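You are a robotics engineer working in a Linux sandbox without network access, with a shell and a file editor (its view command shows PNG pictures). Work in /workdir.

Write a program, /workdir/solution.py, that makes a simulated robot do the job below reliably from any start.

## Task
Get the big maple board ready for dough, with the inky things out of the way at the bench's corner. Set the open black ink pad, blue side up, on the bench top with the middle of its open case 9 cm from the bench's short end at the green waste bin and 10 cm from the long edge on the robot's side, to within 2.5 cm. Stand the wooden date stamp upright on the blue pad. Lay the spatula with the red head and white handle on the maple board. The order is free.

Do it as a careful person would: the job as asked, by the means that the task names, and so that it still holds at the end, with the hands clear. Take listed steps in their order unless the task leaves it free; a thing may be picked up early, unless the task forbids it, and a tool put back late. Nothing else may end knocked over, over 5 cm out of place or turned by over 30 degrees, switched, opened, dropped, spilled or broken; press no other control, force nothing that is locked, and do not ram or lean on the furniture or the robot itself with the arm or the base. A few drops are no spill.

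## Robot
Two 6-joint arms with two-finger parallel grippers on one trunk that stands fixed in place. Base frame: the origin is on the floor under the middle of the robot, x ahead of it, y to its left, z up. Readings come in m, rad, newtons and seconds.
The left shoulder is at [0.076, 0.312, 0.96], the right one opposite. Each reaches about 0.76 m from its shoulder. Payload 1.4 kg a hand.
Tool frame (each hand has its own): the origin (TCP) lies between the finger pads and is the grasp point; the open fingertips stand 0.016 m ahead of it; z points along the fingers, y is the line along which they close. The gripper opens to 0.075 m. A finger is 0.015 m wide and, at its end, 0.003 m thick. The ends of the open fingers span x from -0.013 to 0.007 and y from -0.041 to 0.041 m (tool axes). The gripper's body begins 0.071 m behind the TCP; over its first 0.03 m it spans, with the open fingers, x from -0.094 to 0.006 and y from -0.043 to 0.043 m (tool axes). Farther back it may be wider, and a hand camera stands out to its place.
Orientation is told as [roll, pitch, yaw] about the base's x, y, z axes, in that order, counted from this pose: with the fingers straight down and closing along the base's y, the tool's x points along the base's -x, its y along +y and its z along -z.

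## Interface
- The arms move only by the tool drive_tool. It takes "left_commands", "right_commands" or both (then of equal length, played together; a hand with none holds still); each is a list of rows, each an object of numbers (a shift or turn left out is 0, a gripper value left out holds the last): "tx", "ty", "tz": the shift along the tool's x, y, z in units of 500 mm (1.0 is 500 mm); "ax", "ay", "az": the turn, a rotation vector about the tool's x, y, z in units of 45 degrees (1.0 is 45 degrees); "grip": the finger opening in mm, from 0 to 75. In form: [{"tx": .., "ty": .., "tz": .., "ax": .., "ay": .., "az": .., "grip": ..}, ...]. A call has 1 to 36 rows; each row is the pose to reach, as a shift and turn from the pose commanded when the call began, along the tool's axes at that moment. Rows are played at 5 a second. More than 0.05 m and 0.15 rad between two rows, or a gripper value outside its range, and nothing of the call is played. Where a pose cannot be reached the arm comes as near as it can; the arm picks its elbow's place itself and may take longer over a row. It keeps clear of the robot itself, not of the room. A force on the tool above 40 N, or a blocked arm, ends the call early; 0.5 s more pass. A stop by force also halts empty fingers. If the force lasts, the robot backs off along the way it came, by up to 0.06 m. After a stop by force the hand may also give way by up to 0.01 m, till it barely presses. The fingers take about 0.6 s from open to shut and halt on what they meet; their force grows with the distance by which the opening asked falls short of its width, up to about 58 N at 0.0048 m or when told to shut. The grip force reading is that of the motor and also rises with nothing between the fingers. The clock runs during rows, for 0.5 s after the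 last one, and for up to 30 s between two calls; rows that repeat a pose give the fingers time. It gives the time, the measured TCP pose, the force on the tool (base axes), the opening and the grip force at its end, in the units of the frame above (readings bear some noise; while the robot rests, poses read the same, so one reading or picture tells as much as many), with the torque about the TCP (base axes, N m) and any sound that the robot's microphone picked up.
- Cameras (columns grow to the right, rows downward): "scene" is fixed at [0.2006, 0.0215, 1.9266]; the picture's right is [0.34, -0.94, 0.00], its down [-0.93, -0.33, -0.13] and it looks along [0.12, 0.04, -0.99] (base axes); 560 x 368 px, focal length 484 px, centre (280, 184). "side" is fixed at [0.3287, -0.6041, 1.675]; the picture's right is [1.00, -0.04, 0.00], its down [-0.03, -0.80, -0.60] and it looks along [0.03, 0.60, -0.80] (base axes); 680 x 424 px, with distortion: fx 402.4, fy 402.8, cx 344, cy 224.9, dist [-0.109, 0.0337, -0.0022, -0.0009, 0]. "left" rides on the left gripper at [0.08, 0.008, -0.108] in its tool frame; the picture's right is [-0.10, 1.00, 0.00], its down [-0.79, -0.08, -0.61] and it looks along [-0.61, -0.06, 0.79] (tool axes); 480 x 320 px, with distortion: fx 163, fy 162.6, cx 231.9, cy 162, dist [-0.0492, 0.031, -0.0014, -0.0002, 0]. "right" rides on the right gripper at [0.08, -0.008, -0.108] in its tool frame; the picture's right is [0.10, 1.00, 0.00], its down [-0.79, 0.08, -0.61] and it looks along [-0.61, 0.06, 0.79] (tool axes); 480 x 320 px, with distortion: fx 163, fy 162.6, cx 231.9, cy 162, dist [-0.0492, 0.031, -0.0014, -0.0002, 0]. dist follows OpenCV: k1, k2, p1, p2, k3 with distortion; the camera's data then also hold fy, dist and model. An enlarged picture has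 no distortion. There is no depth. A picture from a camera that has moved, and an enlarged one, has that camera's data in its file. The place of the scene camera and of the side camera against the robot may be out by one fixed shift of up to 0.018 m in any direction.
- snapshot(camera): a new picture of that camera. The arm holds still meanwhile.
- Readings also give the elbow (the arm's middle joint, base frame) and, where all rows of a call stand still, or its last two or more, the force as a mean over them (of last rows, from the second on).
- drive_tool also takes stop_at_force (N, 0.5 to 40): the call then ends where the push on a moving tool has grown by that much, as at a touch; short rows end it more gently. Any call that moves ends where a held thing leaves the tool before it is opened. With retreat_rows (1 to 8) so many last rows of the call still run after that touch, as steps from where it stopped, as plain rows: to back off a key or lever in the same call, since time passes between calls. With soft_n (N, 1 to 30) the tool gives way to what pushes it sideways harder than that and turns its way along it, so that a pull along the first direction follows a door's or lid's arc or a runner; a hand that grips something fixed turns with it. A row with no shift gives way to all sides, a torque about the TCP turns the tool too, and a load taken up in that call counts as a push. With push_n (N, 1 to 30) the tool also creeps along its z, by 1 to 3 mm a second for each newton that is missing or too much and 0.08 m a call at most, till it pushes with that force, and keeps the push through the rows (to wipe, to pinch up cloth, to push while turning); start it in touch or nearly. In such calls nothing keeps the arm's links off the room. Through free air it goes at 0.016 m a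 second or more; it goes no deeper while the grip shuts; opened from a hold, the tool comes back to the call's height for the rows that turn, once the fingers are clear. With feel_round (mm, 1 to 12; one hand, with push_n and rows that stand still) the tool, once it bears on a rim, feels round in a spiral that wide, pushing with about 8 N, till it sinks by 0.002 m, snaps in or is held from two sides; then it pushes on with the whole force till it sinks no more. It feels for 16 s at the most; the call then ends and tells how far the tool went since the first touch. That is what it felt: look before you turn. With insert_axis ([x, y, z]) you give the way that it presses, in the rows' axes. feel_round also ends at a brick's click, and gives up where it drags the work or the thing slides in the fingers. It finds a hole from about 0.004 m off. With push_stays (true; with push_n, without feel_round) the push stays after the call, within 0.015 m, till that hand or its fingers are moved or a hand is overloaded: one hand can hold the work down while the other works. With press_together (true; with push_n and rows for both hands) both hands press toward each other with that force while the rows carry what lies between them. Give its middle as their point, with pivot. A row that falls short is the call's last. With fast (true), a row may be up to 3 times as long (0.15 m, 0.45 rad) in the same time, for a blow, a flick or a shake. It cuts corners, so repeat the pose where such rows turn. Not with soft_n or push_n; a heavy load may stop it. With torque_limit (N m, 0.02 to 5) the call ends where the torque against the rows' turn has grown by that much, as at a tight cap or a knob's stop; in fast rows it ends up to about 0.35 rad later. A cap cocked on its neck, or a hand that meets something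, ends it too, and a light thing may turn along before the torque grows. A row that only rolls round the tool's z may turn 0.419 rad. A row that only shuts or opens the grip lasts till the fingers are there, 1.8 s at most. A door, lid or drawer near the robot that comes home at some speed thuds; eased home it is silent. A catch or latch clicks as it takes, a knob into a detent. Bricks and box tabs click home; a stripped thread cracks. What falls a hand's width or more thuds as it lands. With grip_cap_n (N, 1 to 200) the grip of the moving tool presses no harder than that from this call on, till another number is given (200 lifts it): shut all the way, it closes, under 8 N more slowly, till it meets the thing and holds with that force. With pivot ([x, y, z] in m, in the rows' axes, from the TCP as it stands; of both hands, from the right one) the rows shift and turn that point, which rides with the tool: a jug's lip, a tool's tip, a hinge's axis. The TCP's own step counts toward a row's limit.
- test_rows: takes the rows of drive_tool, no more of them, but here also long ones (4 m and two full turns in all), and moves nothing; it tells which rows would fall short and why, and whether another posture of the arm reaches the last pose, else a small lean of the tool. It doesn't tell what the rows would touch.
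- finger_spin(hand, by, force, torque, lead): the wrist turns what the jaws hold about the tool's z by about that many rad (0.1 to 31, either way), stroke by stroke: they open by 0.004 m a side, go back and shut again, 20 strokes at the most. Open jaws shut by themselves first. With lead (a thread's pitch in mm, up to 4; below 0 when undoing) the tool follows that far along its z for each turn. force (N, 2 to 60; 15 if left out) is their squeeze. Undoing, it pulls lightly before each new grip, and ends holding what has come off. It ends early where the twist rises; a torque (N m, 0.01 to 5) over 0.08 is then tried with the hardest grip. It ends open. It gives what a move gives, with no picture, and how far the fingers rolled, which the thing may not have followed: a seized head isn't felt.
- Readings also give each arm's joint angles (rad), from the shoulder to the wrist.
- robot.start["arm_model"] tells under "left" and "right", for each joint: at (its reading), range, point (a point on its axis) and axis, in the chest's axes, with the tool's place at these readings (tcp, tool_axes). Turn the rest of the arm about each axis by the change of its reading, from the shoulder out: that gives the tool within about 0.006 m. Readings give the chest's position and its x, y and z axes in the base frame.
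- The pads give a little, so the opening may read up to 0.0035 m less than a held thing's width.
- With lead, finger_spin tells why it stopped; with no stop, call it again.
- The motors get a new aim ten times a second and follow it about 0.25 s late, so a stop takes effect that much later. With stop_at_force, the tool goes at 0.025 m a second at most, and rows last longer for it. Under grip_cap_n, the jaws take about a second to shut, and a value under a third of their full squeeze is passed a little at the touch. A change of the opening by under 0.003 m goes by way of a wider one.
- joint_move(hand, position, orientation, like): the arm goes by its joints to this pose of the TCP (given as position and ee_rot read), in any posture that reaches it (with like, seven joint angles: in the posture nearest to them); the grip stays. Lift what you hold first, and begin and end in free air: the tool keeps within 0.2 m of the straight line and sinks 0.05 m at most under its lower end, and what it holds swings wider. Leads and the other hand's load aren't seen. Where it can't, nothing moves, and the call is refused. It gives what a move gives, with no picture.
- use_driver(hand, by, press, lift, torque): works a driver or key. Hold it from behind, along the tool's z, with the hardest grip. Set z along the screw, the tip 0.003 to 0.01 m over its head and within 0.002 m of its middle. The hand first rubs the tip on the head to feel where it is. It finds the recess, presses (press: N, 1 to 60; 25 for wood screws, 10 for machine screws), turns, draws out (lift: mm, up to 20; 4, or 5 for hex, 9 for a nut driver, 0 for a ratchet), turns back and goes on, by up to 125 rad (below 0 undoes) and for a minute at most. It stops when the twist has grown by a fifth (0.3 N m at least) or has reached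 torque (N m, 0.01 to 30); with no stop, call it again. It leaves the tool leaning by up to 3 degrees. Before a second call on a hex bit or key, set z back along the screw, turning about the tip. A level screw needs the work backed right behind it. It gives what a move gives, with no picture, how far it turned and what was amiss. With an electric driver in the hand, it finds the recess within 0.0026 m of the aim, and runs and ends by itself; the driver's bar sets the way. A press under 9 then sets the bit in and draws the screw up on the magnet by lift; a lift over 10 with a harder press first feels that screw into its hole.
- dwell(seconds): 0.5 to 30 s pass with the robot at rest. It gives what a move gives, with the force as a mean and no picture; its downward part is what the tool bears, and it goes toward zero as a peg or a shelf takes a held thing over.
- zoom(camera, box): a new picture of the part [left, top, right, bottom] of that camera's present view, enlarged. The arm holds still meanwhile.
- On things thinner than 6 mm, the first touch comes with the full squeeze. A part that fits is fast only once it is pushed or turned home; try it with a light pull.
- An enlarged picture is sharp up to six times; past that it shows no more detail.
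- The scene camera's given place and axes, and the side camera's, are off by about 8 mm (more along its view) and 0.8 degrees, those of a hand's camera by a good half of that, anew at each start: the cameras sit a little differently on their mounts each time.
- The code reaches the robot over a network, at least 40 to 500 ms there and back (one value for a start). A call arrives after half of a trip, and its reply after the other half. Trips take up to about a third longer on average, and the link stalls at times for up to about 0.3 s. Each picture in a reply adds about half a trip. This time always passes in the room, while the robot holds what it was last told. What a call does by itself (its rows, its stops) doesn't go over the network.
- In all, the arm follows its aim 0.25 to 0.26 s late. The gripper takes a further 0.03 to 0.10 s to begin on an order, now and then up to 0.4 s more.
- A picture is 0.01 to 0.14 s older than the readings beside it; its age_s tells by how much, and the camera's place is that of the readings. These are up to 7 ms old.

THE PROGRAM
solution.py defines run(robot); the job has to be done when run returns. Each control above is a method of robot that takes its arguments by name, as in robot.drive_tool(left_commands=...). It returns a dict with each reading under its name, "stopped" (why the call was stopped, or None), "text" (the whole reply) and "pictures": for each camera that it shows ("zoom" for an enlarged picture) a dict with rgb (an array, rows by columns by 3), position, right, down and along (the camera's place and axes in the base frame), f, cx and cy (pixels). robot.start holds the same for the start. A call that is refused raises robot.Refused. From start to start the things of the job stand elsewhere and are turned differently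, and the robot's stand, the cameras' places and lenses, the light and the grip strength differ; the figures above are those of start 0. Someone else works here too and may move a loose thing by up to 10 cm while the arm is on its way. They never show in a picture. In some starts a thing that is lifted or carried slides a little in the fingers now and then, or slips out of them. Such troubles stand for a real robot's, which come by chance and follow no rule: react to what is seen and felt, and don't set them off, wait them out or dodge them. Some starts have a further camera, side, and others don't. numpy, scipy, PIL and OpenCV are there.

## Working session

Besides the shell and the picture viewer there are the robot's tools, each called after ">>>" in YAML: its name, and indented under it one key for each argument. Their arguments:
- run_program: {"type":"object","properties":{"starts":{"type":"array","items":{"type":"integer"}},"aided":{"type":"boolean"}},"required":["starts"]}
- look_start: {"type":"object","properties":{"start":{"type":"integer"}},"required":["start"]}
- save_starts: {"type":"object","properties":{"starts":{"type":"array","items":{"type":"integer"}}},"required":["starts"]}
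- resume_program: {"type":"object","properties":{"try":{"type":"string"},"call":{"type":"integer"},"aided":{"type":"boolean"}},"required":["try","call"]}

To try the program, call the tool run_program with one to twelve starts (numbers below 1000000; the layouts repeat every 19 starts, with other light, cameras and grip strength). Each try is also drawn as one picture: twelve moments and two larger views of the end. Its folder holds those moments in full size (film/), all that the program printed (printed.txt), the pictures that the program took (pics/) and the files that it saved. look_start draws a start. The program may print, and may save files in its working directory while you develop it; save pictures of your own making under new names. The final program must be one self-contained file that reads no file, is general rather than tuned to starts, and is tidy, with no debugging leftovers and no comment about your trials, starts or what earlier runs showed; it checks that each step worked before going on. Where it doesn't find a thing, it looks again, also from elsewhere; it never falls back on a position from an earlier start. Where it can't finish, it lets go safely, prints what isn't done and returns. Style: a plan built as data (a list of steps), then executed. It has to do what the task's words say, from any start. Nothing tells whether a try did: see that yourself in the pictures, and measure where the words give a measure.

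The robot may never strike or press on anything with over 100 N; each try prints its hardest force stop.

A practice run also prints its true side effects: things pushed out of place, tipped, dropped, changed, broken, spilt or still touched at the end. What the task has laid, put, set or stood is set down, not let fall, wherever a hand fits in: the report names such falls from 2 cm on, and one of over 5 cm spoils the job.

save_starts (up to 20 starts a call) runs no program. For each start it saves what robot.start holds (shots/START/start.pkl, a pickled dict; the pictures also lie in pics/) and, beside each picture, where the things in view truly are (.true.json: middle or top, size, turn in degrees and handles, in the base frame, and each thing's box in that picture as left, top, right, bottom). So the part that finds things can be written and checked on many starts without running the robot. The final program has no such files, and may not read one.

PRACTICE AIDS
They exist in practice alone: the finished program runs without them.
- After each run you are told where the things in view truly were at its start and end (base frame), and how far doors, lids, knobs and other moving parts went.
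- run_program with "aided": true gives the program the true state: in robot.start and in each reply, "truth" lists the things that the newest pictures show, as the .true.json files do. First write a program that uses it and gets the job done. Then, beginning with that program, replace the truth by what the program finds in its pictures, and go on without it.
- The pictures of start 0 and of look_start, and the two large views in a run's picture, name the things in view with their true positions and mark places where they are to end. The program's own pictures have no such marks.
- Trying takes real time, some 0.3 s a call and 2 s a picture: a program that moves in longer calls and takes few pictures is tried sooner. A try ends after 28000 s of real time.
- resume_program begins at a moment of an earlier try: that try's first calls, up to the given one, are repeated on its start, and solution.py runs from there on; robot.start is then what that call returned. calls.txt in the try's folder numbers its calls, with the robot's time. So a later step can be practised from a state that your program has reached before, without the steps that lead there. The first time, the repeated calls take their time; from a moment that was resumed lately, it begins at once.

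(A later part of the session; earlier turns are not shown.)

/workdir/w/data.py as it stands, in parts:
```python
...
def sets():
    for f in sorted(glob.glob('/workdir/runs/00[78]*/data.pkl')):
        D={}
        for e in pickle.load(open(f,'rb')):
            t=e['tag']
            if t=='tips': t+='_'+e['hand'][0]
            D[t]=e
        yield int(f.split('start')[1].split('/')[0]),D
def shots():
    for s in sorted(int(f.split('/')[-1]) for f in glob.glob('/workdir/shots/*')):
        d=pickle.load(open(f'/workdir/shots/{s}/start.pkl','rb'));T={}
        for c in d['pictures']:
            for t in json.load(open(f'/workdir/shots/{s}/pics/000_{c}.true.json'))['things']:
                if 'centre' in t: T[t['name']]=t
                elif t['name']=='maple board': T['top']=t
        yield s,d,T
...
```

```bash
cd /workdir; cat > src/a_geometry.py <<'EOF'
"""Clears the maple board: ink pad to the bench's corner, stamp onto the pad, spatula onto the board.

The fixed cameras tell roughly where things are. Each grasp and set-down is then steered by the hand's
own camera, which fits the thing's known outline to the picture. The job itself is the list PLAN.
Poses are 4 x 4 matrices in the base frame; lengths are in metres and angles in radians.
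"""
import itertools
from collections import namedtuple

import cv2
import numpy as np
from scipy.spatial.transform import Rotation

DEG = np.pi / 180
UP = np.array([0.0, 0.0, 1.0])

# Sizes of the furniture and of the things.
BENCH_HEIGHT, BENCH_DEPTH, BENCH_SLAB = 0.88, 0.762, 0.045
BOARD_SIZE = np.array([0.288, 0.53, 0.03])
BOARD_TOP = BENCH_HEIGHT + BOARD_SIZE[2]
PAD_SIZE = np.array([0.144, 0.11, 0.016])
FELT_MIDDLE = np.array([0.036, 0.0, 0.014])
FELT_SIZE = np.array([0.058, 0.096])
STAMP_SIZE = np.array([0.062, 0.032, 0.078])
KNOB_MIDDLE = np.array([0.0, 0.0, 0.063])
SPATULA_SIZE = np.array([0.241, 0.036, 0.008])

# The task's measure: the pad's middle from the bench's long edge and from its short end.
PAD_GOAL = np.array([0.10, 0.09, 0.0])


class Trouble(Exception):
    """A step did not go as planned; the hands are cleared and it is looked at anew."""


# ---------------------------------------------------------------- poses

def turn(axis, angle):
    c, s = np.cos(angle), np.sin(angle)
    i, j = {"x": (1, 2), "y": (2, 0), "z": (0, 1)}[axis]
    matrix = np.eye(3)
    matrix[i, i], matrix[i, j], matrix[j, i], matrix[j, j] = c, -s, s, c
    return matrix


def pose(place=(0, 0, 0), axes=np.eye(3)):
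    matrix = np.eye(4)
    matrix[:3, :3], matrix[:3, 3] = axes, place
    return matrix


def level(place, yaw):
    return pose(place, turn("z", yaw))


def place_of(frame):
    return frame[:3, 3].copy()


def yaw_of(frame):
    return np.arctan2(frame[1, 0] - frame[0, 1], frame[0, 0] + frame[1, 1])


def tilt_of(frame):
    return np.arccos(np.clip(frame[2, 2], -1, 1))


def shifted(frame, shift):
    return pose(frame[:3, 3] + shift, frame[:3, :3])


def inverse(frame):
    return pose(-frame[:3, :3].T @ frame[:3, 3], frame[:3, :3].T)


def apply(frame, points):
    return np.asarray(points) @ frame[:3, :3].T + frame[:3, 3]


def difference(a, b):
    """Shift and rotation vector, in base axes, that lead from pose a to pose b."""
    return np.r_[b[:3, 3] - a[:3, 3], Rotation.from_matrix(b[:3, :3] @ a[:3, :3].T).as_rotvec()]


def moved(frame, change):
    return pose(frame[:3, 3] + change[:3], Rotation.from_rotvec(change[3:]).as_matrix() @ frame[:3, :3])


def wrap(angle, period=2 * np.pi):
    return (angle + period / 2) % period - period / 2


def norm(vector):
    return np.linalg.norm(vector, axis=-1)


def box(xs, ys, zs):
    return np.array(list(itertools.product(xs, ys, zs)), float)


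def lathe(*rings):
    angles = np.arange(20) * np.pi / 10
    return np.array([(r * np.cos(a), r * np.sin(a), z) for z, r in rings for a in angles])


EOF
cat > src/b_vision.py <<'EOF'
# ---------------------------------------------------------------- pictures

def blur(image, sigma):
    return cv2.GaussianBlur(image, (0, 0), sigma)


def sample(image, pixels, outside=0):
    """The image's values at an array of (column, row) places."""
    flat = np.clip(pixels, -9999, 9999).astype(np.float32).reshape(len(pixels), -1, 2)
    values = cv2.remap(image, flat, None, cv2.INTER_LINEAR, borderValue=outside)
    return values.reshape(pixels.shape[:-1] + image.shape[2:])


class View:
    """A picture without distortion, its camera's pose and the pixels that are of no use."""

    def __init__(self, rgb, camera, focal, centre, blind):
        self.rgb, self.camera, self.focal, self.centre, self.blind = rgb, camera, focal, centre, blind
        self.eye = place_of(camera)
        red, green, blue = np.moveaxis(np.log(rgb.astype(np.float32) + 20), 2, 0)
        self.light = blur((red + green + blue) / 3, 0.8)
        self.red = blur(red - green, 1.2)
        self.yellow = blur(green - blue, 1.2)
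        self.tones = np.dstack([self.light, 2.5 * self.red, 2.5 * self.yellow])
        gx, gy = (cv2.Sobel(self.tones, -1, *order, scale=0.125) for order in ((1, 0), (0, 1)))
        xx, yy, xy = (gx * gx).sum(2), (gy * gy).sum(2), (gx * gy).sum(2)
        # Edge directions as doubled angles: nearly of length 1 on clear edges, 0 on plain areas.
        self.edges = np.dstack([xx - yy, 2 * xy]) * ((1 - blind) / (xx + yy + 0.03 ** 2))[..., None]

    @classmethod
    def of(cls, picture, shift=0.0):
        rgb, focal = np.ascontiguousarray(picture["rgb"], np.uint8), picture["f"]
        centre = np.array([picture["cx"], picture["cy"]])
        seen = np.ones(rgb.shape[:2], np.float32)
        if picture.get("dist") is not None:
            lens = np.array([[focal, 0, centre[0]], [0, picture.get("fy", focal), centre[1]], [0, 0, 1]])
            plain = np.array([[focal, 0, centre[0]], [0, focal, centre[1]], [0, 0, 1]])
            rgb, seen = (cv2.undistort(image, lens, np.array(picture["dist"], float), None, plain)
                         for image in (rgb, seen))
        axes = np.column_stack([picture["right"], picture["down"], picture["along"]])
        camera = pose(np.asarray(picture["position"]) + shift, axes)
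        return cls(rgb, camera, focal, centre, 1 - cv2.erode(seen, np.ones((5, 5)), borderValue=0))

    def shrunk(self, factor):
        if factor > 0.9:
            return self
        rgb, blind = (cv2.resize(image, None, fx=factor, fy=factor, interpolation=cv2.INTER_AREA)
                      for image in (self.rgb, self.blind))
        return View(rgb, self.camera, self.focal * factor, (self.centre + 0.5) * factor - 0.5, blind)

    def depth(self, points):
        return (points - self.eye) @ self.camera[:3, 2]

    def project(self, points):
        local = (points - self.eye) @ self.camera[:3, :3]
        return self.focal * local[..., :2] / np.maximum(local[..., 2:], 1e-4) + self.centre

    def slopes(self, points):
        """How the pixels of the points change with their places (N x 2 x 3)."""
        flat = (self.project(points) - self.centre) / self.focal
        axes = self.camera[:3, :3].T
        return (axes[:2] - flat[..., None] * axes[2]) * (self.focal / self.depth(points))[:, None, None]

    def rays(self, pixels):
        flat = (np.asarray(pixels) - self.centre) / self.focal
        return flat @ self.camera[:3, :2].T + self.camera[:3, 2]

    def on_plane(self, pixels, height):
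        rays = self.rays(pixels)
        return self.eye + rays * (height - self.eye[2]) / np.minimum(rays[..., 2:], -1e-3)

    def shows(self, points):
        return sample(self.blind, self.project(points), 1) < 0.3

    def without(self, parts, margin):
        """The same view, blind where convex parts (arrays of corners) stand in the way."""
        mask = np.zeros(self.blind.shape, np.uint8)
        for part in parts:
            hull = cv2.convexHull(np.clip(self.project(part), -9999, 9999).astype(np.int32))
            width = 2 * margin * self.focal / max(self.depth(part).mean(), 0.05)
            cv2.fillConvexPoly(mask, hull, 1)
            cv2.polylines(mask, [hull], True, 1, int(width) + 3)
        return View(self.rgb, self.camera, self.focal, self.centre, np.maximum(self.blind, mask))


# ---------------------------------------------------------------- fitting outlines

Found = namedtuple("Found", "pose score share")


class Shape:
    """A thing as convex parts. covers[i] lists the parts that hide the outline of part i."""

    def __init__(self, parts, covers, spacing, grain):
        self.parts, self.covers, self.spacing, self.grain = parts, covers, spacing, grain
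        corners = np.vstack(parts)
        self.middle = (corners.min(0) + corners.max(0)) / 2

    def placed(self, frame):
        return [apply(frame, part) for part in self.parts]

    def outline(self, frame, view):
        """Points on the outline as the view's camera sees it, and their outward normals in the picture."""
        eye = apply(inverse(frame), view.eye)
        rims = [self.rim(part, eye) for part in self.parts]
        points, normals = [], []
        for (corners, planes), covers in zip(rims, self.covers):
            sides = np.roll(corners, -1, 0) - corners
            ends = np.cumsum(norm(sides))
            along = np.arange(self.spacing / 2, ends[-1], self.spacing)
            side = np.searchsorted(ends, along)
            dots = corners[side] + sides[side] * (1 - (ends[side] - along) / norm(sides)[side])[:, None]
            free = np.ones(len(dots), bool)
            for other in covers:
                free &= ((dots - eye) @ rims[other][1].T).max(1) > 0.0008
            points.append(dots[free])
            normals.append(planes[side][free])
        normals = np.vstack(normals) @ frame[:3, :3].T @ view.camera[:3, :2]
        return apply(frame, np.vstack(points)), normals / (norm(normals)[:, None] + 1e-9)

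    @staticmethod
    def rim(part, eye):
        """The corners of a convex part's outline and the planes from the eye through its sides."""
        axis = np.clip(eye, part.min(0), part.max(0)) - eye + 1e-6
        axis /= norm(axis)
        first = np.cross(axis, np.eye(3)[np.argmin(abs(axis))])
        rays = part - eye
        flat = rays @ np.column_stack([first, np.cross(axis, first)]) / (rays @ axis)[:, None]
        hull = rays[cv2.convexHull(flat.astype(np.float32), returnPoints=False)[:, 0]]
        planes = np.cross(np.roll(hull, -1, 0), hull)
        return hull + eye, planes / (norm(planes)[:, None] + 1e-12)


def doubled(normals):
    return np.column_stack([normals[:, 0] ** 2 - normals[:, 1] ** 2, 2 * normals[:, 0] * normals[:, 1]])


def rate(view, shape, frame):
    """How well the outline lies on edges of the picture, and which share of it can be seen."""
    points, normals = shape.outline(frame, view)
    seen = view.shows(points)
    if seen.sum() < 8:
        return Found(frame, 0.0, 0.0)
    pixels = view.project(points[seen])[:, None] + normals[seen, None] * np.array([[-1.0], [0.0], [1.0]])
    agreement = (sample(view.edges, pixels) * doubled(normals[seen])[:, None]).sum(2).max(1)
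    return Found(frame, float(agreement.mean()), float(seen.mean()))


def refine(view, shape, frame, doubt, reaches=(4, 3, 2, 1.5, 1, 1)):
    """Pulls the outline onto the nearest edges. doubt: how far each of the pose's six values may be off."""
    middle = pose(shape.middle)
    first = now = frame @ middle
    stiffness = np.diag(1 / np.square(doubt))
    grain = shape.grain * view.focal / max(view.depth(place_of(now)), 0.08)
    for reach in reaches:
        points, normals = shape.outline(now @ inverse(middle), view)
        seen = view.shows(points)
        if seen.sum() < 8:
            break
        points, normals = points[seen], normals[seen]
        span = int(np.clip(reach * grain, 2, 30)) + 1
        offsets = np.arange(-span - 1, span + 1.1, 0.5)
        pixels = view.project(points)[:, None] + normals[:, None] * offsets[:, None]
        aside = normals[:, None, ::-1] * [1.5, -1.5]
        tones = sum(sample(view.tones, pixels + k * aside) for k in (-1, 0, 1)) / 3
        strength = norm(tones[:, 4:] - tones[:, :-4]) * (sample(view.blind, pixels[:, 2:-2], 1) < 0.3)
        best = np.argmax(strength * np.exp(-(offsets[2:-2] / span) ** 2), 1)
        misses, strength = offsets[2:-2][best], strength[np.arange(len(best)), best]
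        pulls = np.einsum("ni,nij->nj", normals, view.slopes(points))
        jacobian = np.hstack([pulls, np.cross(points - place_of(now), pulls)])
        change, trust = np.zeros(6), strength ** 2 / (strength ** 2 + 0.06 ** 2) / (0.7 * span) ** 2
        for scale in (span, span / 2, span / 4, span / 4):
            weighted = jacobian.T * trust / (1 + ((misses - jacobian @ change) / scale) ** 2) ** 2
            change = np.linalg.solve(weighted @ jacobian + stiffness,
                                     weighted @ misses + stiffness @ difference(now, first))
        now = moved(now, change)
    return rate(view, shape, now @ inverse(middle))


def search(view, shape, guesses, radius, doubt, keep=6):
    """Slides the outline of each guessed pose over the picture and refines the best matches."""
    middles = np.array([apply(guess, shape.middle) for guess in guesses])
    small = view.shrunk(max(np.median(view.depth(middles)), 0.08) / (view.focal * shape.grain))
    edges = blur(small.edges, 1.3)
    steps = np.arange(-int(radius / shape.grain / 2), int(radius / shape.grain / 2) + 1)
    grid = np.stack(np.meshgrid(steps, steps), -1).reshape(-1, 2) * 2 * shape.grain
    grid, spread, matches = grid[norm(grid) <= radius], np.diag(np.square(doubt[:3])), []
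    for guess, middle in zip(guesses, middles):
        if view.depth(middle) < 0.04:
            continue
        points, normals = shape.outline(guess, small)
        slides = grid * small.focal / small.depth(middle)
        values = sample(edges, small.project(points)[:, None] + slides)
        scores = np.einsum("nsk,nk->s", values, doubled(normals)) / len(points)
        slope = small.slopes(middle[None])[0]
        shift = spread @ slope.T @ np.linalg.solve(slope @ spread @ slope.T, slides[np.argmax(scores)])
        matches.append((scores.max(), shifted(guess, shift)))
    matches.sort(key=lambda match: -match[0])
    found = [refine(view, shape, frame, doubt) for _, frame in matches[:keep]]
    return sorted(found, key=lambda one: -one.score * min(one.share + 0.4, 1))


def doubts(across, height, tilt, yaw):
    return np.array([across, across, height, tilt * DEG, tilt * DEG, yaw * DEG])


# Through a fixed camera a resting thing is level and at a known height; a hand's camera sits less surely.
RESTING = doubts(0.03, 0.0005, 0.1, 10)
LOOSE = doubts(0.02, 0.015, 5, 10)

PAD = Shape([box((-0.072, 0), (-0.055, 0.055), (0, 0.008)), box((0, 0.072), (-0.055, 0.055), (0, 0.016)),
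             box((0.007, 0.065), (-0.048, 0.048), (0.0135, 0.014))], [[1], [0], []], 0.006, 0.0018)
STAMP = Shape([box((-0.031, 0.031), (-0.016, 0.016), (0.003, 0.019)), lathe((0.019, 0.009), (0.036, 0.0075)),
               lathe((0.036, 0.0075), (0.057, 0.0142), (0.063, 0.015), (0.068, 0.014), (0.073, 0.0095), (0.078, 0.001))],
              [[1, 2], [2], [1]], 0.003, 0.0012)
SPATULA = Shape([np.vstack([box((0.051, 0.101), (-0.018, 0.018), (0, 0.008)), box([0.1205], [0], (0, 0.008))]),
                 box((-0.1205, 0.051), (-0.008, 0.008), (0, 0.008))], [[], [0]], 0.005, 0.0015)
BOARD = Shape([box((-0.144, 0.144), (-0.265, 0.265), (-0.001, 0))], [[]], 0.012, 0.003)
BENCH = Shape([box((0, BENCH_DEPTH), (0, 1.2), (-BENCH_SLAB, 0))], [[]], 0.012, 0.003)


EOF
cat > w/viz.py <<'EOF'
from data import *
import glob as _g
for _f in sorted(_g.glob('/workdir/src/*.py')): exec(compile(open(_f).read(),_f,'exec'))
def draw(view,items,P=None,half=None,n=200):
    if P is None: M=np.array([[1.,0,0],[0,1,0]]);sz=view.rgb.shape[1::-1]; 
    else:
        u,v=view.project(np.array(P));h=half*view.focal/view.depth(np.array(P));M=np.array([[2*h/n,0,u-h],[0,2*h/n,v-h]]);sz=(n,n)
    if P is None and half: M[:,:2]/=half;sz=(int(sz[0]*half),int(sz[1]*half))
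    im=cv2.warpAffine((view.rgb*(1-.4*view.blind[...,None])+view.blind[...,None]*[0,50,0]).astype(np.uint8),M,sz,flags=cv2.INTER_LINEAR|cv2.WARP_INVERSE_MAP)
    for shape,T in items:
        for q in (view.project(shape.outline(T,view)[0])-M[:,2])/M[0,0]:
            if abs(q).max()<3000: cv2.circle(im,(int(round(q[0])),int(round(q[1]))),1 if P is None else 0,(0,255,0),-1)
    return im
def tp(T,name):
    t=T[name];c=np.array(t['centre']);y=t['yaw']*DEG
    if name=='maple bench': return level([c[0]-.381,c[1]-1.37,.88],0)
    if name=='maple board': return level([c[0],c[1],.91],y-np.pi/2)
    return level([c[0],c[1],t['foot_top_z'][0]],{'ink pad':y-np.pi/2,'date stamp':y,'red spatula':y+np.pi}[name])
EOF
cat > w/t.py <<'EOF'
from viz import *
import time
ims=[];L=[];FIT=[]
rng=np.random.default_rng(0)
for tag in ('scene_date stamp','stamp_hi_z','stamp_z'):
  for s,D in sets():
    v=View.of(D[tag]['pic']);T=tp(D[tag]['truth'],'date stamp');t0=time.time()
    if tag[1]=='c': f=search(v,STAMP,[level(place_of(T),y*DEG) for y in range(0,180,15)],.06,RESTING)
    else: f=search(v,STAMP,[level(place_of(T)+k*(place_of(T)-v.eye),yaw_of(T)+y*DEG) for y in (-15,0,15) for k in (-.1,0,.1)],.06,LOOSE)
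    b=f[0];d=difference(T,b.pose);FIT.append((v,b.pose,tag))
    print(tag,s,round(b.score,2),round(b.share,2),(d[:3]*1000).round(0),round(tilt_of(b.pose)/DEG,1),round(wrap(yaw_of(b.pose)-yaw_of(T),np.pi)/DEG,1),[round(x.score,2) for x in f[1:4]],round(time.time()-t0,2))
    if tag!='stamp_hi_z': ims.append(draw(v,[(STAMP,b.pose)],apply(b.pose,STAMP.middle),.05));L.append(s)
grid(ims,7,labels=L);pickle.dump([(v.rgb,v.camera,v.focal,v.centre,v.blind,p,t) for v,p,t in FIT],open('w/fit.pkl','wb'))
EOF
python3 w/t.py
```

```text
scene_date stamp 5 0.67 1.0 [-1.  1. -0.] 0.0 -2.8 [0.67, 0.66, 0.39] 0.18
scene_date stamp 7 0.69 1.0 [-4.  5. -0.] 0.0 2.2 [0.68, 0.48, 0.33] 0.16
scene_date stamp 9 0.72 1.0 [13. -1. -0.] 0.0 -0.1 [0.65, 0.54, 0.49] 0.18
scene_date stamp 11 0.7 1.0 [-4. 14. -0.] 0.0 -0.4 [0.7, 0.65, 0.37] 0.2
scene_date stamp 12 0.71 1.0 [-20.  -5.  -0.] 0.0 -4.6 [0.56, 0.5, 0.46] 0.2
scene_date stamp 13 0.7 1.0 [ 5.  4. -0.] 0.0 -0.2 [0.7, 0.51, 0.41] 0.2
scene_date stamp 17 0.68 1.0 [-2. -4.  0.] 0.0 1.7 [0.68, 0.68, 0.38] 0.15
scene_date stamp 21 0.66 1.0 [-10.   4.   0.] 0.0 4.2 [0.65, 0.57, 0.43] 0.15
scene_date stamp 22 0.72 1.0 [29. -5.  0.] 0.0 -4.5 [0.67, 0.46, 0.46] 0.2
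scene_date stamp 25 0.65 1.0 [-41.  16.  -0.] 0.0 -8.9 [0.63, 0.62, 0.53] 0.2
scene_date stamp 27 0.73 1.0 [ 0. -1. -0.] 0.0 -1.0 [0.72, 0.45, 0.42] 0.13
scene_date stamp 33 0.64 1.0 [-1. 12. -0.] 0.0 -4.0 [0.63, 0.47, 0.38] 0.15
scene_date stamp 35 0.73 1.0 [ -7. -27.   0.] 0.0 4.8 [0.64, 0.59, 0.54] 0.17
scene_date stamp 38 0.68 1.0 [ 6. 10. -0.] 0.0 -2.3 [0.67, 0.39, 0.35] 0.13
stamp_hi_z 5 0.85 1.0 [ 4. -3. -8.] 6.0 -1.5 [0.85, 0.84, 0.83] 0.16
stamp_hi_z 7 0.82 1.0 [ 4. -4. 10.] 2.8 -3.6 [0.77, 0.77, 0.77] 0.16
stamp_hi_z 9 0.77 1.0 [-7. -7. -2.] 3.8 -11.3 [0.76, 0.75, 0.75] 0.18
stamp_hi_z 11 0.8 1.0 [  5. -12.  10.] 2.5 -1.8 [0.77, 0.76, 0.72] 0.15
stamp_hi_z 12 0.81 1.0 [ 8. -8. 20.] 1.0 -8.7 [0.75, 0.74, 0.74] 0.14
stamp_hi_z 13 0.83 1.0 [ 1. -0. 13.] 3.0 -6.2 [0.82, 0.8, 0.77] 0.15
stamp_hi_z 17 0.78 1.0 [9. 6. 7.] 3.8 3.9 [0.77, 0.74, 0.73] 0.17
stamp_hi_z 21 0.83 1.0 [ 9. -0.  6.] 3.4 -0.0 [0.82, 0.78, 0.74] 0.16
stamp_hi_z 22 0.76 1.0 [ 3. -8. -8.] 4.1 2.6 [0.72, 0.72, 0.72] 0.15
stamp_hi_z 25 0.77 1.0 [ 9. -1. 10.] 1.5 2.6 [0.77, 0.73, 0.73] 0.16
stamp_hi_z 27 0.8 1.0 [ -8.  14. -37.] 8.3 -6.6 [0.71, 0.7, 0.65] 0.18
stamp_hi_z 33 0.68 1.0 [  6. -12. -18.] 1.2 4.1 [0.68, 0.67, 0.66] 0.16
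stamp_hi_z 35 0.8 1.0 [14.  6. 13.] 0.5 -3.9 [0.8, 0.76, 0.71] 0.15
stamp_hi_z 38 0.83 1.0 [ -4. -10.   2.] 5.6 -6.8 [0.8, 0.75, 0.74] 0.14
stamp_z 5 0.78 1.0 [ 5. -0. -7.] 4.7 -2.6 [0.77, 0.77, 0.77] 0.22
stamp_z 7 0.83 1.0 [-4. -5.  9.] 2.0 -10.9 [0.82, 0.81, 0.81] 0.17
stamp_z 9 0.74 1.0 [-2. -7. -2.] 1.7 7.3 [0.72, 0.72, 0.71] 0.13
stamp_z 11 0.74 1.0 [ 11. -12.   4.] 2.3 0.4 [0.74, 0.73, 0.73] 0.13
stamp_z 12 0.79 1.0 [ 5. -7. 17.] 1.1 -9.8 [0.76, 0.74, 0.73] 0.12
stamp_z 13 0.81 1.0 [-2.  1. 13.] 3.3 -7.9 [0.75, 0.75, 0.75] 0.13
stamp_z 17 0.77 1.0 [10.  7.  4.] 1.9 0.6 [0.77, 0.77, 0.76] 0.14
stamp_z 21 0.78 1.0 [ 4. -1.  7.] 4.1 -3.4 [0.78, 0.78, 0.77] 0.15
stamp_z 22 0.73 1.0 [ 19.  -0. -16.] 2.8 2.0 [0.73, 0.61, 0.6] 0.12
stamp_z 25 0.77 1.0 [16. -3.  3.] 1.0 0.8 [0.77, 0.76, 0.76] 0.13
stamp_z 27 0.71 1.0 [ 12.   9. -39.] 5.8 -1.8 [0.69, 0.65, 0.64] 0.14
stamp_z 33 0.69 1.0 [  9. -10. -17.] 4.4 5.7 [0.68, 0.68, 0.65] 0.12
stamp_z 35 0.71 1.0 [14.  5. 11.] 4.1 -6.2 [0.7, 0.66, 0.6] 0.11
stamp_z 38 0.77 1.0 [ 10. -13.  -5.] 4.2 2.8 [0.76, 0.75, 0.75] 0.16
```

View /workdir/w/a.png

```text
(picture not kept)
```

```bash
cd /workdir; ls src w runs | tr '\n' ' '; cat > w/t.py <<'EOF'
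from viz import *
FIT=[(View(*x[:5]),x[5],x[6]) for x in pickle.load(open('w/fit.pkl','rb'))]
def rbox(a,b,z0,z1,c):
    return np.vstack([box((-a,a),(c-b,b-c),(z0+c,z1-c)),box((c-a,a-c),(-b,b),(z0+c,z1-c)),box((c-a,a-c),(c-b,b-c),(z0,z1))])
names='z0 z1 c rn0 zn rn r1 r2 r3 r4 r5 b'.split()
def model(p):
    z0,z1,c,rn0,zn,rn,r1,r2,r3,r4,r5,b=np.array(p)/1000
    return Shape([rbox(.031,b,z0,z1,c),lathe((z1,rn0),(zn,rn)),lathe((zn,rn),(.055,r1),(.060,r2),(.065,r3),(.070,r4),(.074,r5),(.078,.0005))],[[1,2],[2],[1]],.002,.0012)
def strength(v,S,T):
    P,n=S.outline(T,v);px=v.project(P)
    s=norm(sample(v.tones,px+n*.7)-sample(v.tones,px-n*.7));return np.sqrt(s).mean()
p=np.array([3,19,1.5,9,36,7.5,13.6,14.8,14.8,12.5,8,16.])
poses=[f[1] for f in FIT]
for it in range(5):
    S=model(p)
    poses=[refine(v,S,T,RESTING if t[1]=='c' else LOOSE).pose for (v,_,t),T in zip(FIT,poses)]
    for i in range(len(p)):
        c=[]
        for d in (-.8,-.3,0,.3,.8):
            q=p.copy();q[i]+=d;S=model(q);c.append((np.mean([strength(v,S,T) for (v,_,t),T in zip(FIT,poses)]),d))
        p[i]+=max(c)[1]
    S=model(p);print(dict(zip(names,p.round(1).tolist())),max(c)[0],np.mean([rate(v,S,T).score for (v,_,t),T in zip(FIT,poses)]))
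EOF
time python3 w/t.py
```

```text
runs: 002_start0 003_start0 004_start0 005_start0 006_start0 007_start5 007_start7 007_start9 008_start11 008_start12 008_start13 008_start17 008_start21 008_start22 008_start25 008_start27 008_start33 008_start35 008_start38  src: a_geometry.py b_vision.py  w: a.png b.png data.py e1.py e2.py e3.py e4.py fit.pkl kin.py lib0.py m0.png m1.png m2.png m3.png mont.py t.py t2.py viz.py {'z0': 3.0, 'z1': 18.7, 'c': 1.8, 'rn0': 9.0, 'zn': 36.3, 'rn': 7.2, 'r1': 14.4, 'r2': 15.6, 'r3': 15.6, 'r4': 13.3, 'r5': 8.8, 'b': 16.0} 0.44313398 0.8073100635125608
{'z0': 3.0, 'z1': 18.4, 'c': 1.8, 'rn0': 9.0, 'zn': 36.3, 'rn': 6.9, 'r1': 14.7, 'r2': 15.9, 'r3': 15.6, 'r4': 14.1, 'r5': 9.6, 'b': 15.7} 0.46252546 0.8335816995569054
{'z0': 3.0, 'z1': 18.4, 'c': 1.8, 'rn0': 9.0, 'zn': 36.6, 'rn': 6.9, 'r1': 14.7, 'r2': 15.9, 'r3': 15.6, 'r4': 14.1, 'r5': 9.9, 'b': 15.4} 0.47025934 0.8481122592246889
{'z0': 2.7, 'z1': 18.4, 'c': 2.1, 'rn0': 9.0, 'zn': 36.3, 'rn': 6.9, 'r1': 14.4, 'r2': 15.9, 'r3': 15.6, 'r4': 14.1, 'r5': 10.2, 'b': 15.1} 0.47534117 0.8547365319986346
{'z0': 2.4, 'z1': 18.4, 'c': 2.1, 'rn0': 9.0, 'zn': 36.3, 'rn': 6.9, 'r1': 14.4, 'r2': 15.9, 'r3': 15.6, 'r4': 14.1, 'r5': 10.2, 'b': 15.1} 0.47881222 0.8538216652526583
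real	0m12.623s
user	0m11.863s
sys	0m0.538s
```

```bash
cd /workdir; python3 - <<'EOF'
s=open('src/b_vision.py').read()
a=s.index('STAMP = Shape');b=s.index('SPATULA = Shape')
s=s[:a]+'''STAMP = Shape([bevelled((-0.031, 0.031), (-0.015, 0.015), (0.0022, 0.0182), 0.002),
               lathe((0.0182, 0.009), (0.0363, 0.0069)),
               lathe((0.0363, 0.0069), (0.055, 0.0144), (0.06, 0.0159), (0.065, 0.0157), (0.07, 0.014),
                     (0.074, 0.0102), (0.078, 0.0005))], [[1, 2], [2], [1]], 0.003, 0.0012)
'''+s[b:]
open('src/b_vision.py','w').write(s)
s=open('src/a_geometry.py').read()
s=s.replace('0.0, 0.063]','0.0, 0.062]').replace('''def lathe(''','''def bevelled(xs, ys, zs, bevel):
    spans = np.array([xs, ys, zs], float)
    return np.vstack([box(*(spans + np.outer(1 - face, [bevel, -bevel]))) for face in np.eye(3)])


def lathe(''')
open('src/a_geometry.py','w').write(s)
EOF
cat > w/t.py <<'EOF'
from viz import *
ims=[];L=[];st=[]
V=[(s,View.of(d['pictures']['scene']),T) for s,d,T in shots()]+[(s,View.of(D['scene']['pic']),D['scene']['truth']) for s,D in sets()]
for s,v,T in V:
    c=place_of(tp(T,'maple bench'));b=place_of(tp(T,'maple board'))
    def med(P):
        ok=v.shows(P);return np.median(sample(np.dstack([v.light,v.red,v.yellow]),v.project(P))[ok],0) if ok.any() else np.full(3,np.nan)
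    wood=med(b+box(np.arange(-.12,.12,.01),np.arange(-.2,.2,.01),[0]));bench=med(c+box(np.arange(.04,.3,.01),np.arange(.04,.14,.01),[0]));floor=med(c+box(np.arange(-.12,-.05,.01),np.arange(.1,.7,.01),[0]))
    end=v.shows(c+box(np.arange(0,.76,.01),[-.02],[0])).sum();goal=v.shows(c+box([.03,.17],[.035,.145],[0])).sum()
    st.append(np.r_[s,wood,bench-wood,floor-wood,end,goal])
st=np.array(st);print(np.nanmin(st,0).round(2));print(np.nanmedian(st,0).round(2));print(np.nanmax(st,0).round(2))
print('end visible',sorted((int(e),int(s),int(g)) for s,e,g in st[:,[0,-2,-1]])[:10])
idx=list(np.argsort(-st[:,8])[:4])+list(np.argsort(st[:,-2])[:3])+[np.argmin(st[:,1])]
for k in idx:
    s,v,T=V[k];ims.append(v.rgb[::2,::2]);L.append(s)
for k in idx:
    s,v,T=V[k];ims.append(((v.red-st[k,2])*4+.7)[::2,::2]);L.append(s)
grid(ims,4,labels=L)
EOF
python3 w/t.py
```

```text
Traceback (most recent call last):
  File "/workdir/w/t.py", line 5, in <module>
    c=place_of(tp(T,'maple bench'));b=place_of(tp(T,'maple board'))
                                               ~~^^^^^^^^^^^^^^^^^
  File "/workdir/w/viz.py", line 15, in tp
    t=T[name];c=np.array(t['centre']);y=t['yaw']*DEG
      ~^^^^^^
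KeyError: 'maple board'
```

View /workdir/w/a.png

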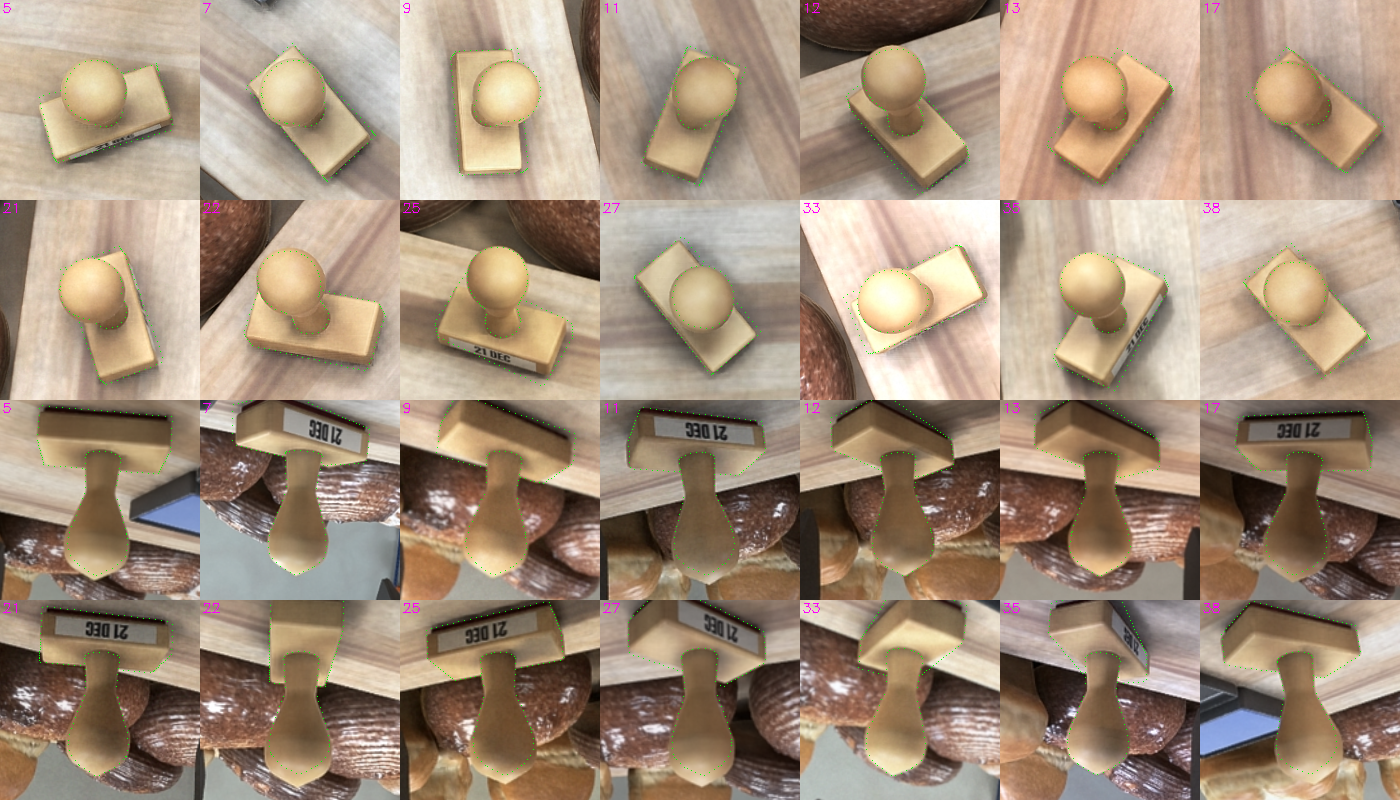

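```bash
cd /workdir; python3 - <<'EOF'
s=open('w/viz.py').read()
s=s.replace("def tp(T,name):\n","def tp(T,name):\n    if name=='maple board': return level(np.array(T['top']['top'])+[.02,-.03,0],0)\n")
s=s.replace("import glob as _g\n","import glob as _g,os,time\nif os.path.exists('/workdir/w/a.png'): os.remove('/workdir/w/a.png')\n")
open('w/viz.py','w').write(s)
EOF
python3 w/t.py
```

```text
[ 0.    5.09  0.02  0.03 -0.1  -0.09 -0.01 -1.21 -0.13 -0.11  0.    3.  ]
[42.5   5.36  0.08  0.1   0.07  0.01  0.03 -0.29 -0.11 -0.04 62.    4.  ]
[79.    5.53  0.17  0.19  0.14  0.03  0.06  0.02 -0.06 -0.01 76.    4.  ]
end visible [(0, 6, 4), (8, 62, 3), (16, 16, 4), (20, 53, 4), (22, 56, 4), (26, 40, 4), (27, 75, 4), (29, 3, 4), (29, 61, 4), (35, 9, 4)]
```

View /workdir/w/a.png

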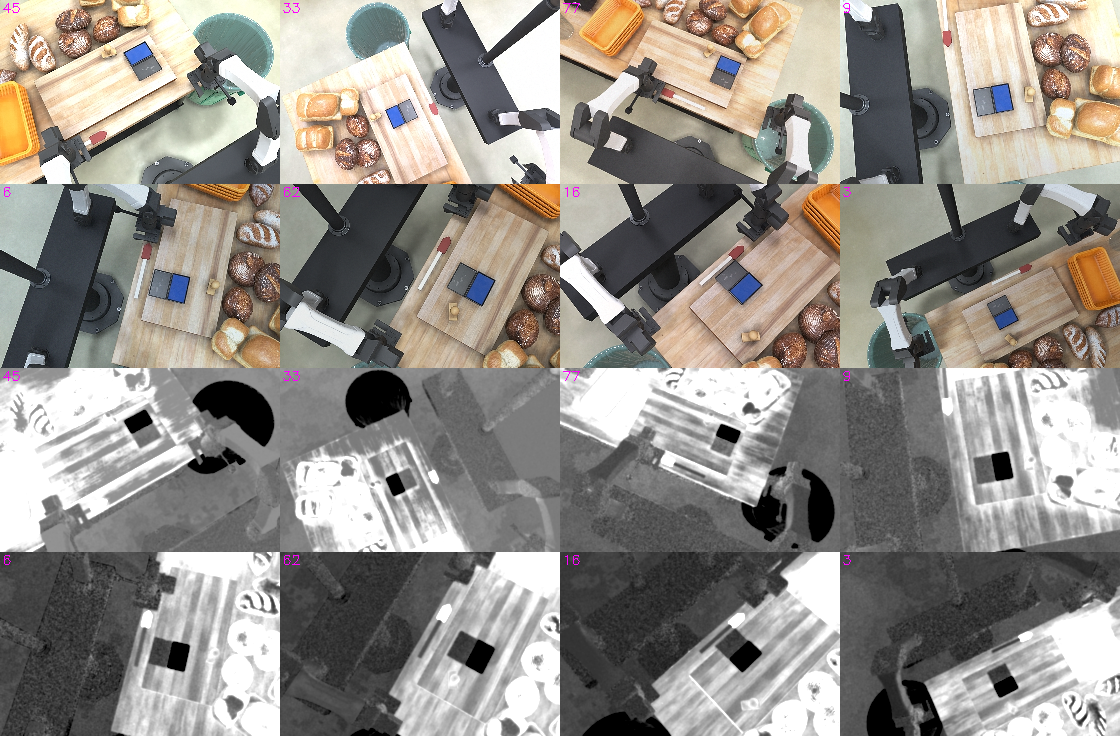

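```bash
cd /workdir; cat > src/c_finders.py <<'EOF'
# ---------------------------------------------------------------- finding things in one view

NOTHING = Found(np.eye(4), 0.0, 0.0)


def best_of(found):
    return max(found, key=lambda one: one.score * min(one.share + 0.4, 1), default=NOTHING)


def blobs(view, mask, height, least_area):
    """Middles of the largest patches of a mask, taken to lie at that height within the arms' range."""
    count, labels, stats, _ = cv2.connectedComponentsWithStats((mask & (view.blind < 0.3)).astype(np.uint8))
    middles = []
    for label in 1 + np.argsort(-stats[1:count, cv2.CC_STAT_AREA])[:8]:
        points = view.on_plane(np.argwhere(labels == label)[:, ::-1], height)
        area = cv2.contourArea(cv2.convexHull(points[:, :2].astype(np.float32)))
        if area > least_area and norm(points.mean(0)[:2]) < 1.0:
            middles.append(points.mean(0))
    return middles[:3]


def is_blue(view):
    return view.yellow < -0.2


def is_red(view):
    return (view.red > 0.3) & (view.red - view.yellow > 0.35)


def find_by_colour(view, shape, mask, spot, support, doubt, step):
    """Finds a flat thing by its coloured spot; support tells the height of the surface at a place."""
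    found = []
    for rough in blobs(view, mask, BOARD_TOP, 0.0005):
        guesses = []
        for yaw in np.arange(0, 360, step) * DEG:
            offset = turn("z", yaw) @ spot
            place = view.on_plane(view.project(rough), support(rough - offset) + spot[2])
            guesses.append(level(place - offset, yaw))
        for one in search(view, shape, guesses, 0.02, doubt):
            patch = apply(one.pose, spot + box((-0.012, 0, 0.012), (-0.01, 0, 0.01), [0]))
            if sample(mask.astype(np.float32), view.project(patch)).mean() > 0.3:
                found.append(one)
    return best_of(found)


def find_pad(view, support, doubt=RESTING):
    return find_by_colour(view, PAD, is_blue(view), FELT_MIDDLE, support, doubt, 10)


def find_spatula(view, support, doubt=RESTING):
    return find_by_colour(view, SPATULA, is_red(view), np.array([0.081, 0, 0.008]), support, doubt, 3)


def find_board(view, doubt=RESTING):
    """The board is the rectangle of its size with wood both within and around it."""
    cells = box(np.arange(0.4, 0.81, 0.04), np.arange(-0.25, 0.46, 0.05), [BOARD_TOP])
    guesses = [level(cell, yaw * DEG) for cell in cells[view.shows(cells)] for yaw in (-6, -3, 0, 3, 6)]
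    if not guesses:
        return NOTHING
    within = box(np.linspace(-0.12, 0.12, 9), np.linspace(-0.24, 0.24, 17), [0])
    around = np.vstack([box((-0.165, -0.155), np.linspace(-0.26, 0.26, 20), [0]),
                        box(np.linspace(-0.14, 0.14, 15), (-0.285, 0.285), [0])])
    found = []
    for one in search(view, BOARD, guesses, 0.033, doubt, keep=16):
        wood, rim = (sample(view.red, view.project(points[view.shows(points)]))
                     if view.shows(points).any() else np.zeros(1)
                     for points in (apply(one.pose, within), apply(one.pose, around)))
        limit = np.percentile(wood, 60) - 0.06
        found.append(one._replace(score=one.score * np.mean(wood > limit) * np.mean(rim > limit)))
    return best_of(found)


EOF
cat > w/t.py <<'EOF'
from viz import *
ims=[];L=[];st=[]
V=[(s,View.of(d['pictures']['scene']),T) for s,d,T in shots()]+[(s+1000,View.of(D['scene']['pic']),D['scene']['truth']) for s,D in sets()]
for s,v,T in V:
    t0=time.time();b=find_board(v);t1=time.time()
    sup=lambda p:BOARD_TOP if (abs(apply(inverse(b.pose),p)[:2])<BOARD_SIZE[:2]/2).all() else BENCH_HEIGHT
    p=find_pad(v,sup);sp=find_spatula(v,sup);t2=time.time()
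    e=difference(tp(T,'ink pad'),p.pose);eb=difference(tp(T,'maple board'),b.pose);es=difference(tp(T,'red spatula'),sp.pose)
    st.append([s,p.score,norm(e[:2])*1000,e[5]/DEG,b.score,b.share,norm((eb-e)[:2])*1000,sp.score,sp.share,norm((es-e)[:2])*1000,es[5]/DEG,t1-t0,t2-t1])
    if st[-1][6]>15 or (st[-1][9]>15 and s>1000) or abs(st[-1][3])>4:
        print(np.round(st[-1],2).tolist());ims.append(draw(v,[(BOARD,b.pose),(PAD,p.pose)]+[(SPATULA,sp.pose)]*(sp.score>0),half=.6));L.append(s)
st=np.array(st);print(np.percentile(st,[0,10,50,90,100],axis=0).round(2));print([(int(r[0]),round(r[7],2),int(r[9])) for r in st.tolist() if r[9]>15])
if ims: grid(ims[:12],4,labels=L)
EOF
python3 w/t.py
```

```text
[5.0, 0.95, 4.05, 0.53, 0.37, 0.81, 174.98, 0.85, 1.0, 3.2, -0.38, 0.51, 0.27]
[14.0, 0.92, 8.91, -0.51, 0.37, 0.94, 160.33, 0.87, 1.0, 1.48, -0.83, 0.55, 0.26]
[75.0, 0.95, 8.76, 0.16, 0.58, 0.93, 75.76, 0.86, 1.0, 3.49, 0.32, 0.59, 0.22]
[1005.0, 0.95, 4.08, 0.49, 0.23, 1.0, 183.07, 0.85, 1.0, 3.16, -0.43, 0.48, 0.25]
[1022.0, 0.96, 26.18, -0.92, 0.48, 1.0, 32.82, 0.85, 1.0, 5.05, -0.36, 0.62, 0.27]
[[   0.      0.91    0.99   -1.05    0.23    0.57    0.2     0.      0.      0.53 -165.56    0.38    0.09]
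 [   7.3     0.92    3.98   -0.57    0.51    0.8     1.      0.57    1.      0.77   -2.07    0.51    0.22]
 [  56.5     0.94   13.92    0.05    0.63    1.      2.56    0.85    1.      2.85   -0.2     0.61    0.24]
 [1015.8     0.95   25.42    0.53    0.76    1.      7.69    0.89    1.     12.73    0.57    0.66    0.27]
 [1038.      0.97   43.21    1.27    0.82    1.    183.07    0.91    1.    413.94  168.83    0.76    0.32]]
[(9, 0.54, 156), (10, 0.0, 413), (13, 0.57, 15), (45, 0.54, 157), (47, 0.55, 156), (64, 0.55, 159), (66, 0.52, 165), (67, 0.55, 37)]
```

View /workdir/w/a.png

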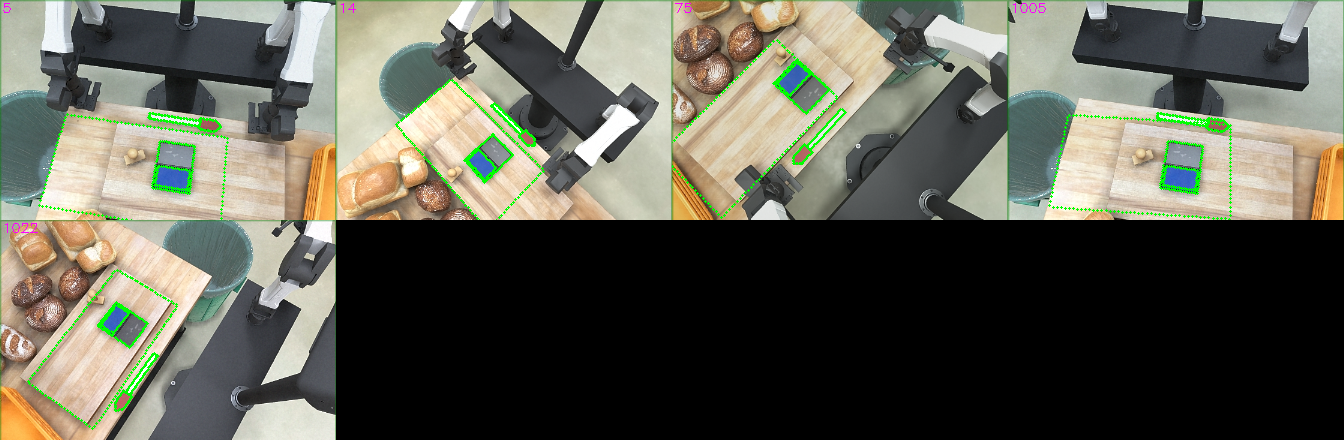

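```bash
cd /workdir; python3 - <<'EOF'
s=open('src/c_finders.py').read()
a=s.index('def find_board')
s=s[:a]+'''def ground_plan(view, frame, half, cell):
    """A square of the frame's plane as seen from above: its points, their tones and where they are seen."""
    steps = np.arange(-half, half, cell)
    points = apply(frame, np.stack(np.meshgrid(steps, steps, [0.0], indexing="ij"), -1)[:, :, 0])
    return points, sample(view.tones, view.project(points)), view.shows(points)


def window_mean(image, rows, columns):
    """For each cell, the image's mean over a window given by its offsets (from, to) from that cell."""
    pad = int(np.abs([rows, columns]).max()) + 1
    sums = cv2.integral(np.pad(image.astype(np.float64), pad))
    height, width = image.shape

    def corner(row, column):
        return sums[pad + row:pad + row + height, pad + column:pad + column + width]

    total = corner(rows[1], columns[1]) - corner(rows[0], columns[1]) - corner(rows[1], columns[0])
    return (total + corner(rows[0], columns[0])) / (np.ptp(rows) * np.ptp(columns))


def woodiness(tones, seen, likely):
    """1 on what is at least as warm in colour as the wood in the likely area, 0 on floor and robot."""
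    redness = tones[..., 1] / 2.5
    wood = np.percentile(redness[seen & likely], 65) if (seen & likely).any() else 0.1
    return np.clip((redness - wood + 0.085) / 0.03, 0, 1)


def find_board(view, near):
    """The board is the rectangle of its size that has four edges, and wood within and around it."""
    cell, found = 0.002, []
    deep, wide = np.round(BOARD_SIZE[:2] / 2 / cell).astype(int)
    for yaw in np.arange(-10, 10.1) * DEG:
        points, tones, seen = ground_plan(view, level([near[0], near[1], BOARD_TOP], yaw), 0.62, cell)
        wood = woodiness(tones, seen, norm(points[..., :2] - near[:2]) < 0.15)
        seen = cv2.erode(seen.astype(np.uint8), np.ones((5, 5)))
        off_bench = seen * (1 - wood)
        score = 0.0
        for axis, along, reach in ((0, (-wide, wide), deep), (1, (-deep, deep), wide)):
            across, crosswise = (np.square(np.gradient(tones, axis=k)).sum(2) for k in (axis, 1 - axis))
            edge = cv2.dilate((across - crosswise) / (across + crosswise + 0.04 ** 2), np.ones((3, 1)[::1 - 2 * axis]))
            edge = np.where(seen, edge, 0.2)
            for sign in (-1, 1):
                line = ((sign * reach, sign * reach + 1), along)[::1 - 2 * axis]
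                beyond = (sorted((sign * (reach + 4), sign * (reach + 9))), along)[::1 - 2 * axis]
                clear = 1 - window_mean(off_bench, *beyond) ** 2
                score = score + np.sqrt(np.clip(window_mean(edge, *line) * clear, 0, 1)) / 4
        score *= 1 - window_mean(off_bench, (-deep, deep), (-wide, wide)) ** 2
        best = np.unravel_index(np.argmax(score), score.shape)
        found.append(Found(level(points[best], yaw), float(score[best]), 1.0))
    return best_of(found)


def find_corner(view, near):
    """The bench's near right corner: wood lies ahead and to the left of it, and ends at two straight edges."""
    cell, found = 0.003, []
    for yaw in np.arange(-10, 10.1, 2) * DEG:
        points, tones, seen = ground_plan(view, level([near[0], near[1], BENCH_HEIGHT], yaw), 0.4, cell)
        wood = woodiness(tones, seen, norm(points[..., :2] - near[:2] - 0.14) < 0.1)
        steps = []
        for order in (1, -1):
            bands = [((0, 8), (0, 60))[::order], ((-8, 0), (0, 60))[::order]]
            inner, outer = (window_mean((wood - 0.5) * seen, *band) / (window_mean(seen, *band) + 0.1)
                            for band in bands)
            steps.append(np.clip(inner - outer, 0, 1))
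        score = np.sqrt(steps[0] * steps[1])
        best = np.unravel_index(np.argmax(score), score.shape)
        found.append(Found(level(points[best], yaw), float(score[best]), 1.0))
    return best_of(found)


'''
open('src/c_finders.py','w').write(s)
s=open('w/t.py').read()
s=s.replace("b=find_board(v)","b=find_board(v,place_of(find_pad(v,lambda p:BOARD_TOP).pose))")
open('w/t.py','w').write(s)
EOF
time python3 w/t.py
```

```text
[5.0, 0.95, 4.05, 0.53, 0.62, 1.0, 139.98, 0.85, 1.0, 3.2, -0.38, 2.89, 0.23]
[75.0, 0.95, 8.76, 0.16, 0.8, 1.0, 75.03, 0.86, 1.0, 3.49, 0.32, 2.55, 0.23]
[1022.0, 0.96, 26.18, -0.92, 0.73, 1.0, 124.04, 0.85, 1.0, 5.05, -0.36, 2.7, 0.24]
[[   0.      0.91    0.99   -1.05    0.62    1.      0.42    0.      0.      0.53 -165.56    1.65    0.07]
 [   7.3     0.92    3.98   -0.57    0.71    1.      1.      0.57    1.      0.77   -2.07    1.77    0.18]
 [  56.5     0.94   13.92    0.05    0.82    1.      2.24    0.85    1.      2.85   -0.18    2.48    0.22]
 [1015.8     0.95   25.42    0.53    0.88    1.      4.47    0.89    1.     12.73    0.57    2.76    0.23]
 [1038.      0.97   43.21    1.27    0.92    1.    139.98    0.91    1.    413.94  168.83    3.22    0.26]]
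[(9, 0.54, 156), (10, 0.0, 413), (13, 0.57, 15), (45, 0.54, 157), (47, 0.55, 156), (64, 0.55, 159), (66, 0.52, 165), (67, 0.55, 37)]
real	3m14.030s
user	3m15.357s
sys	0m4.270s
```

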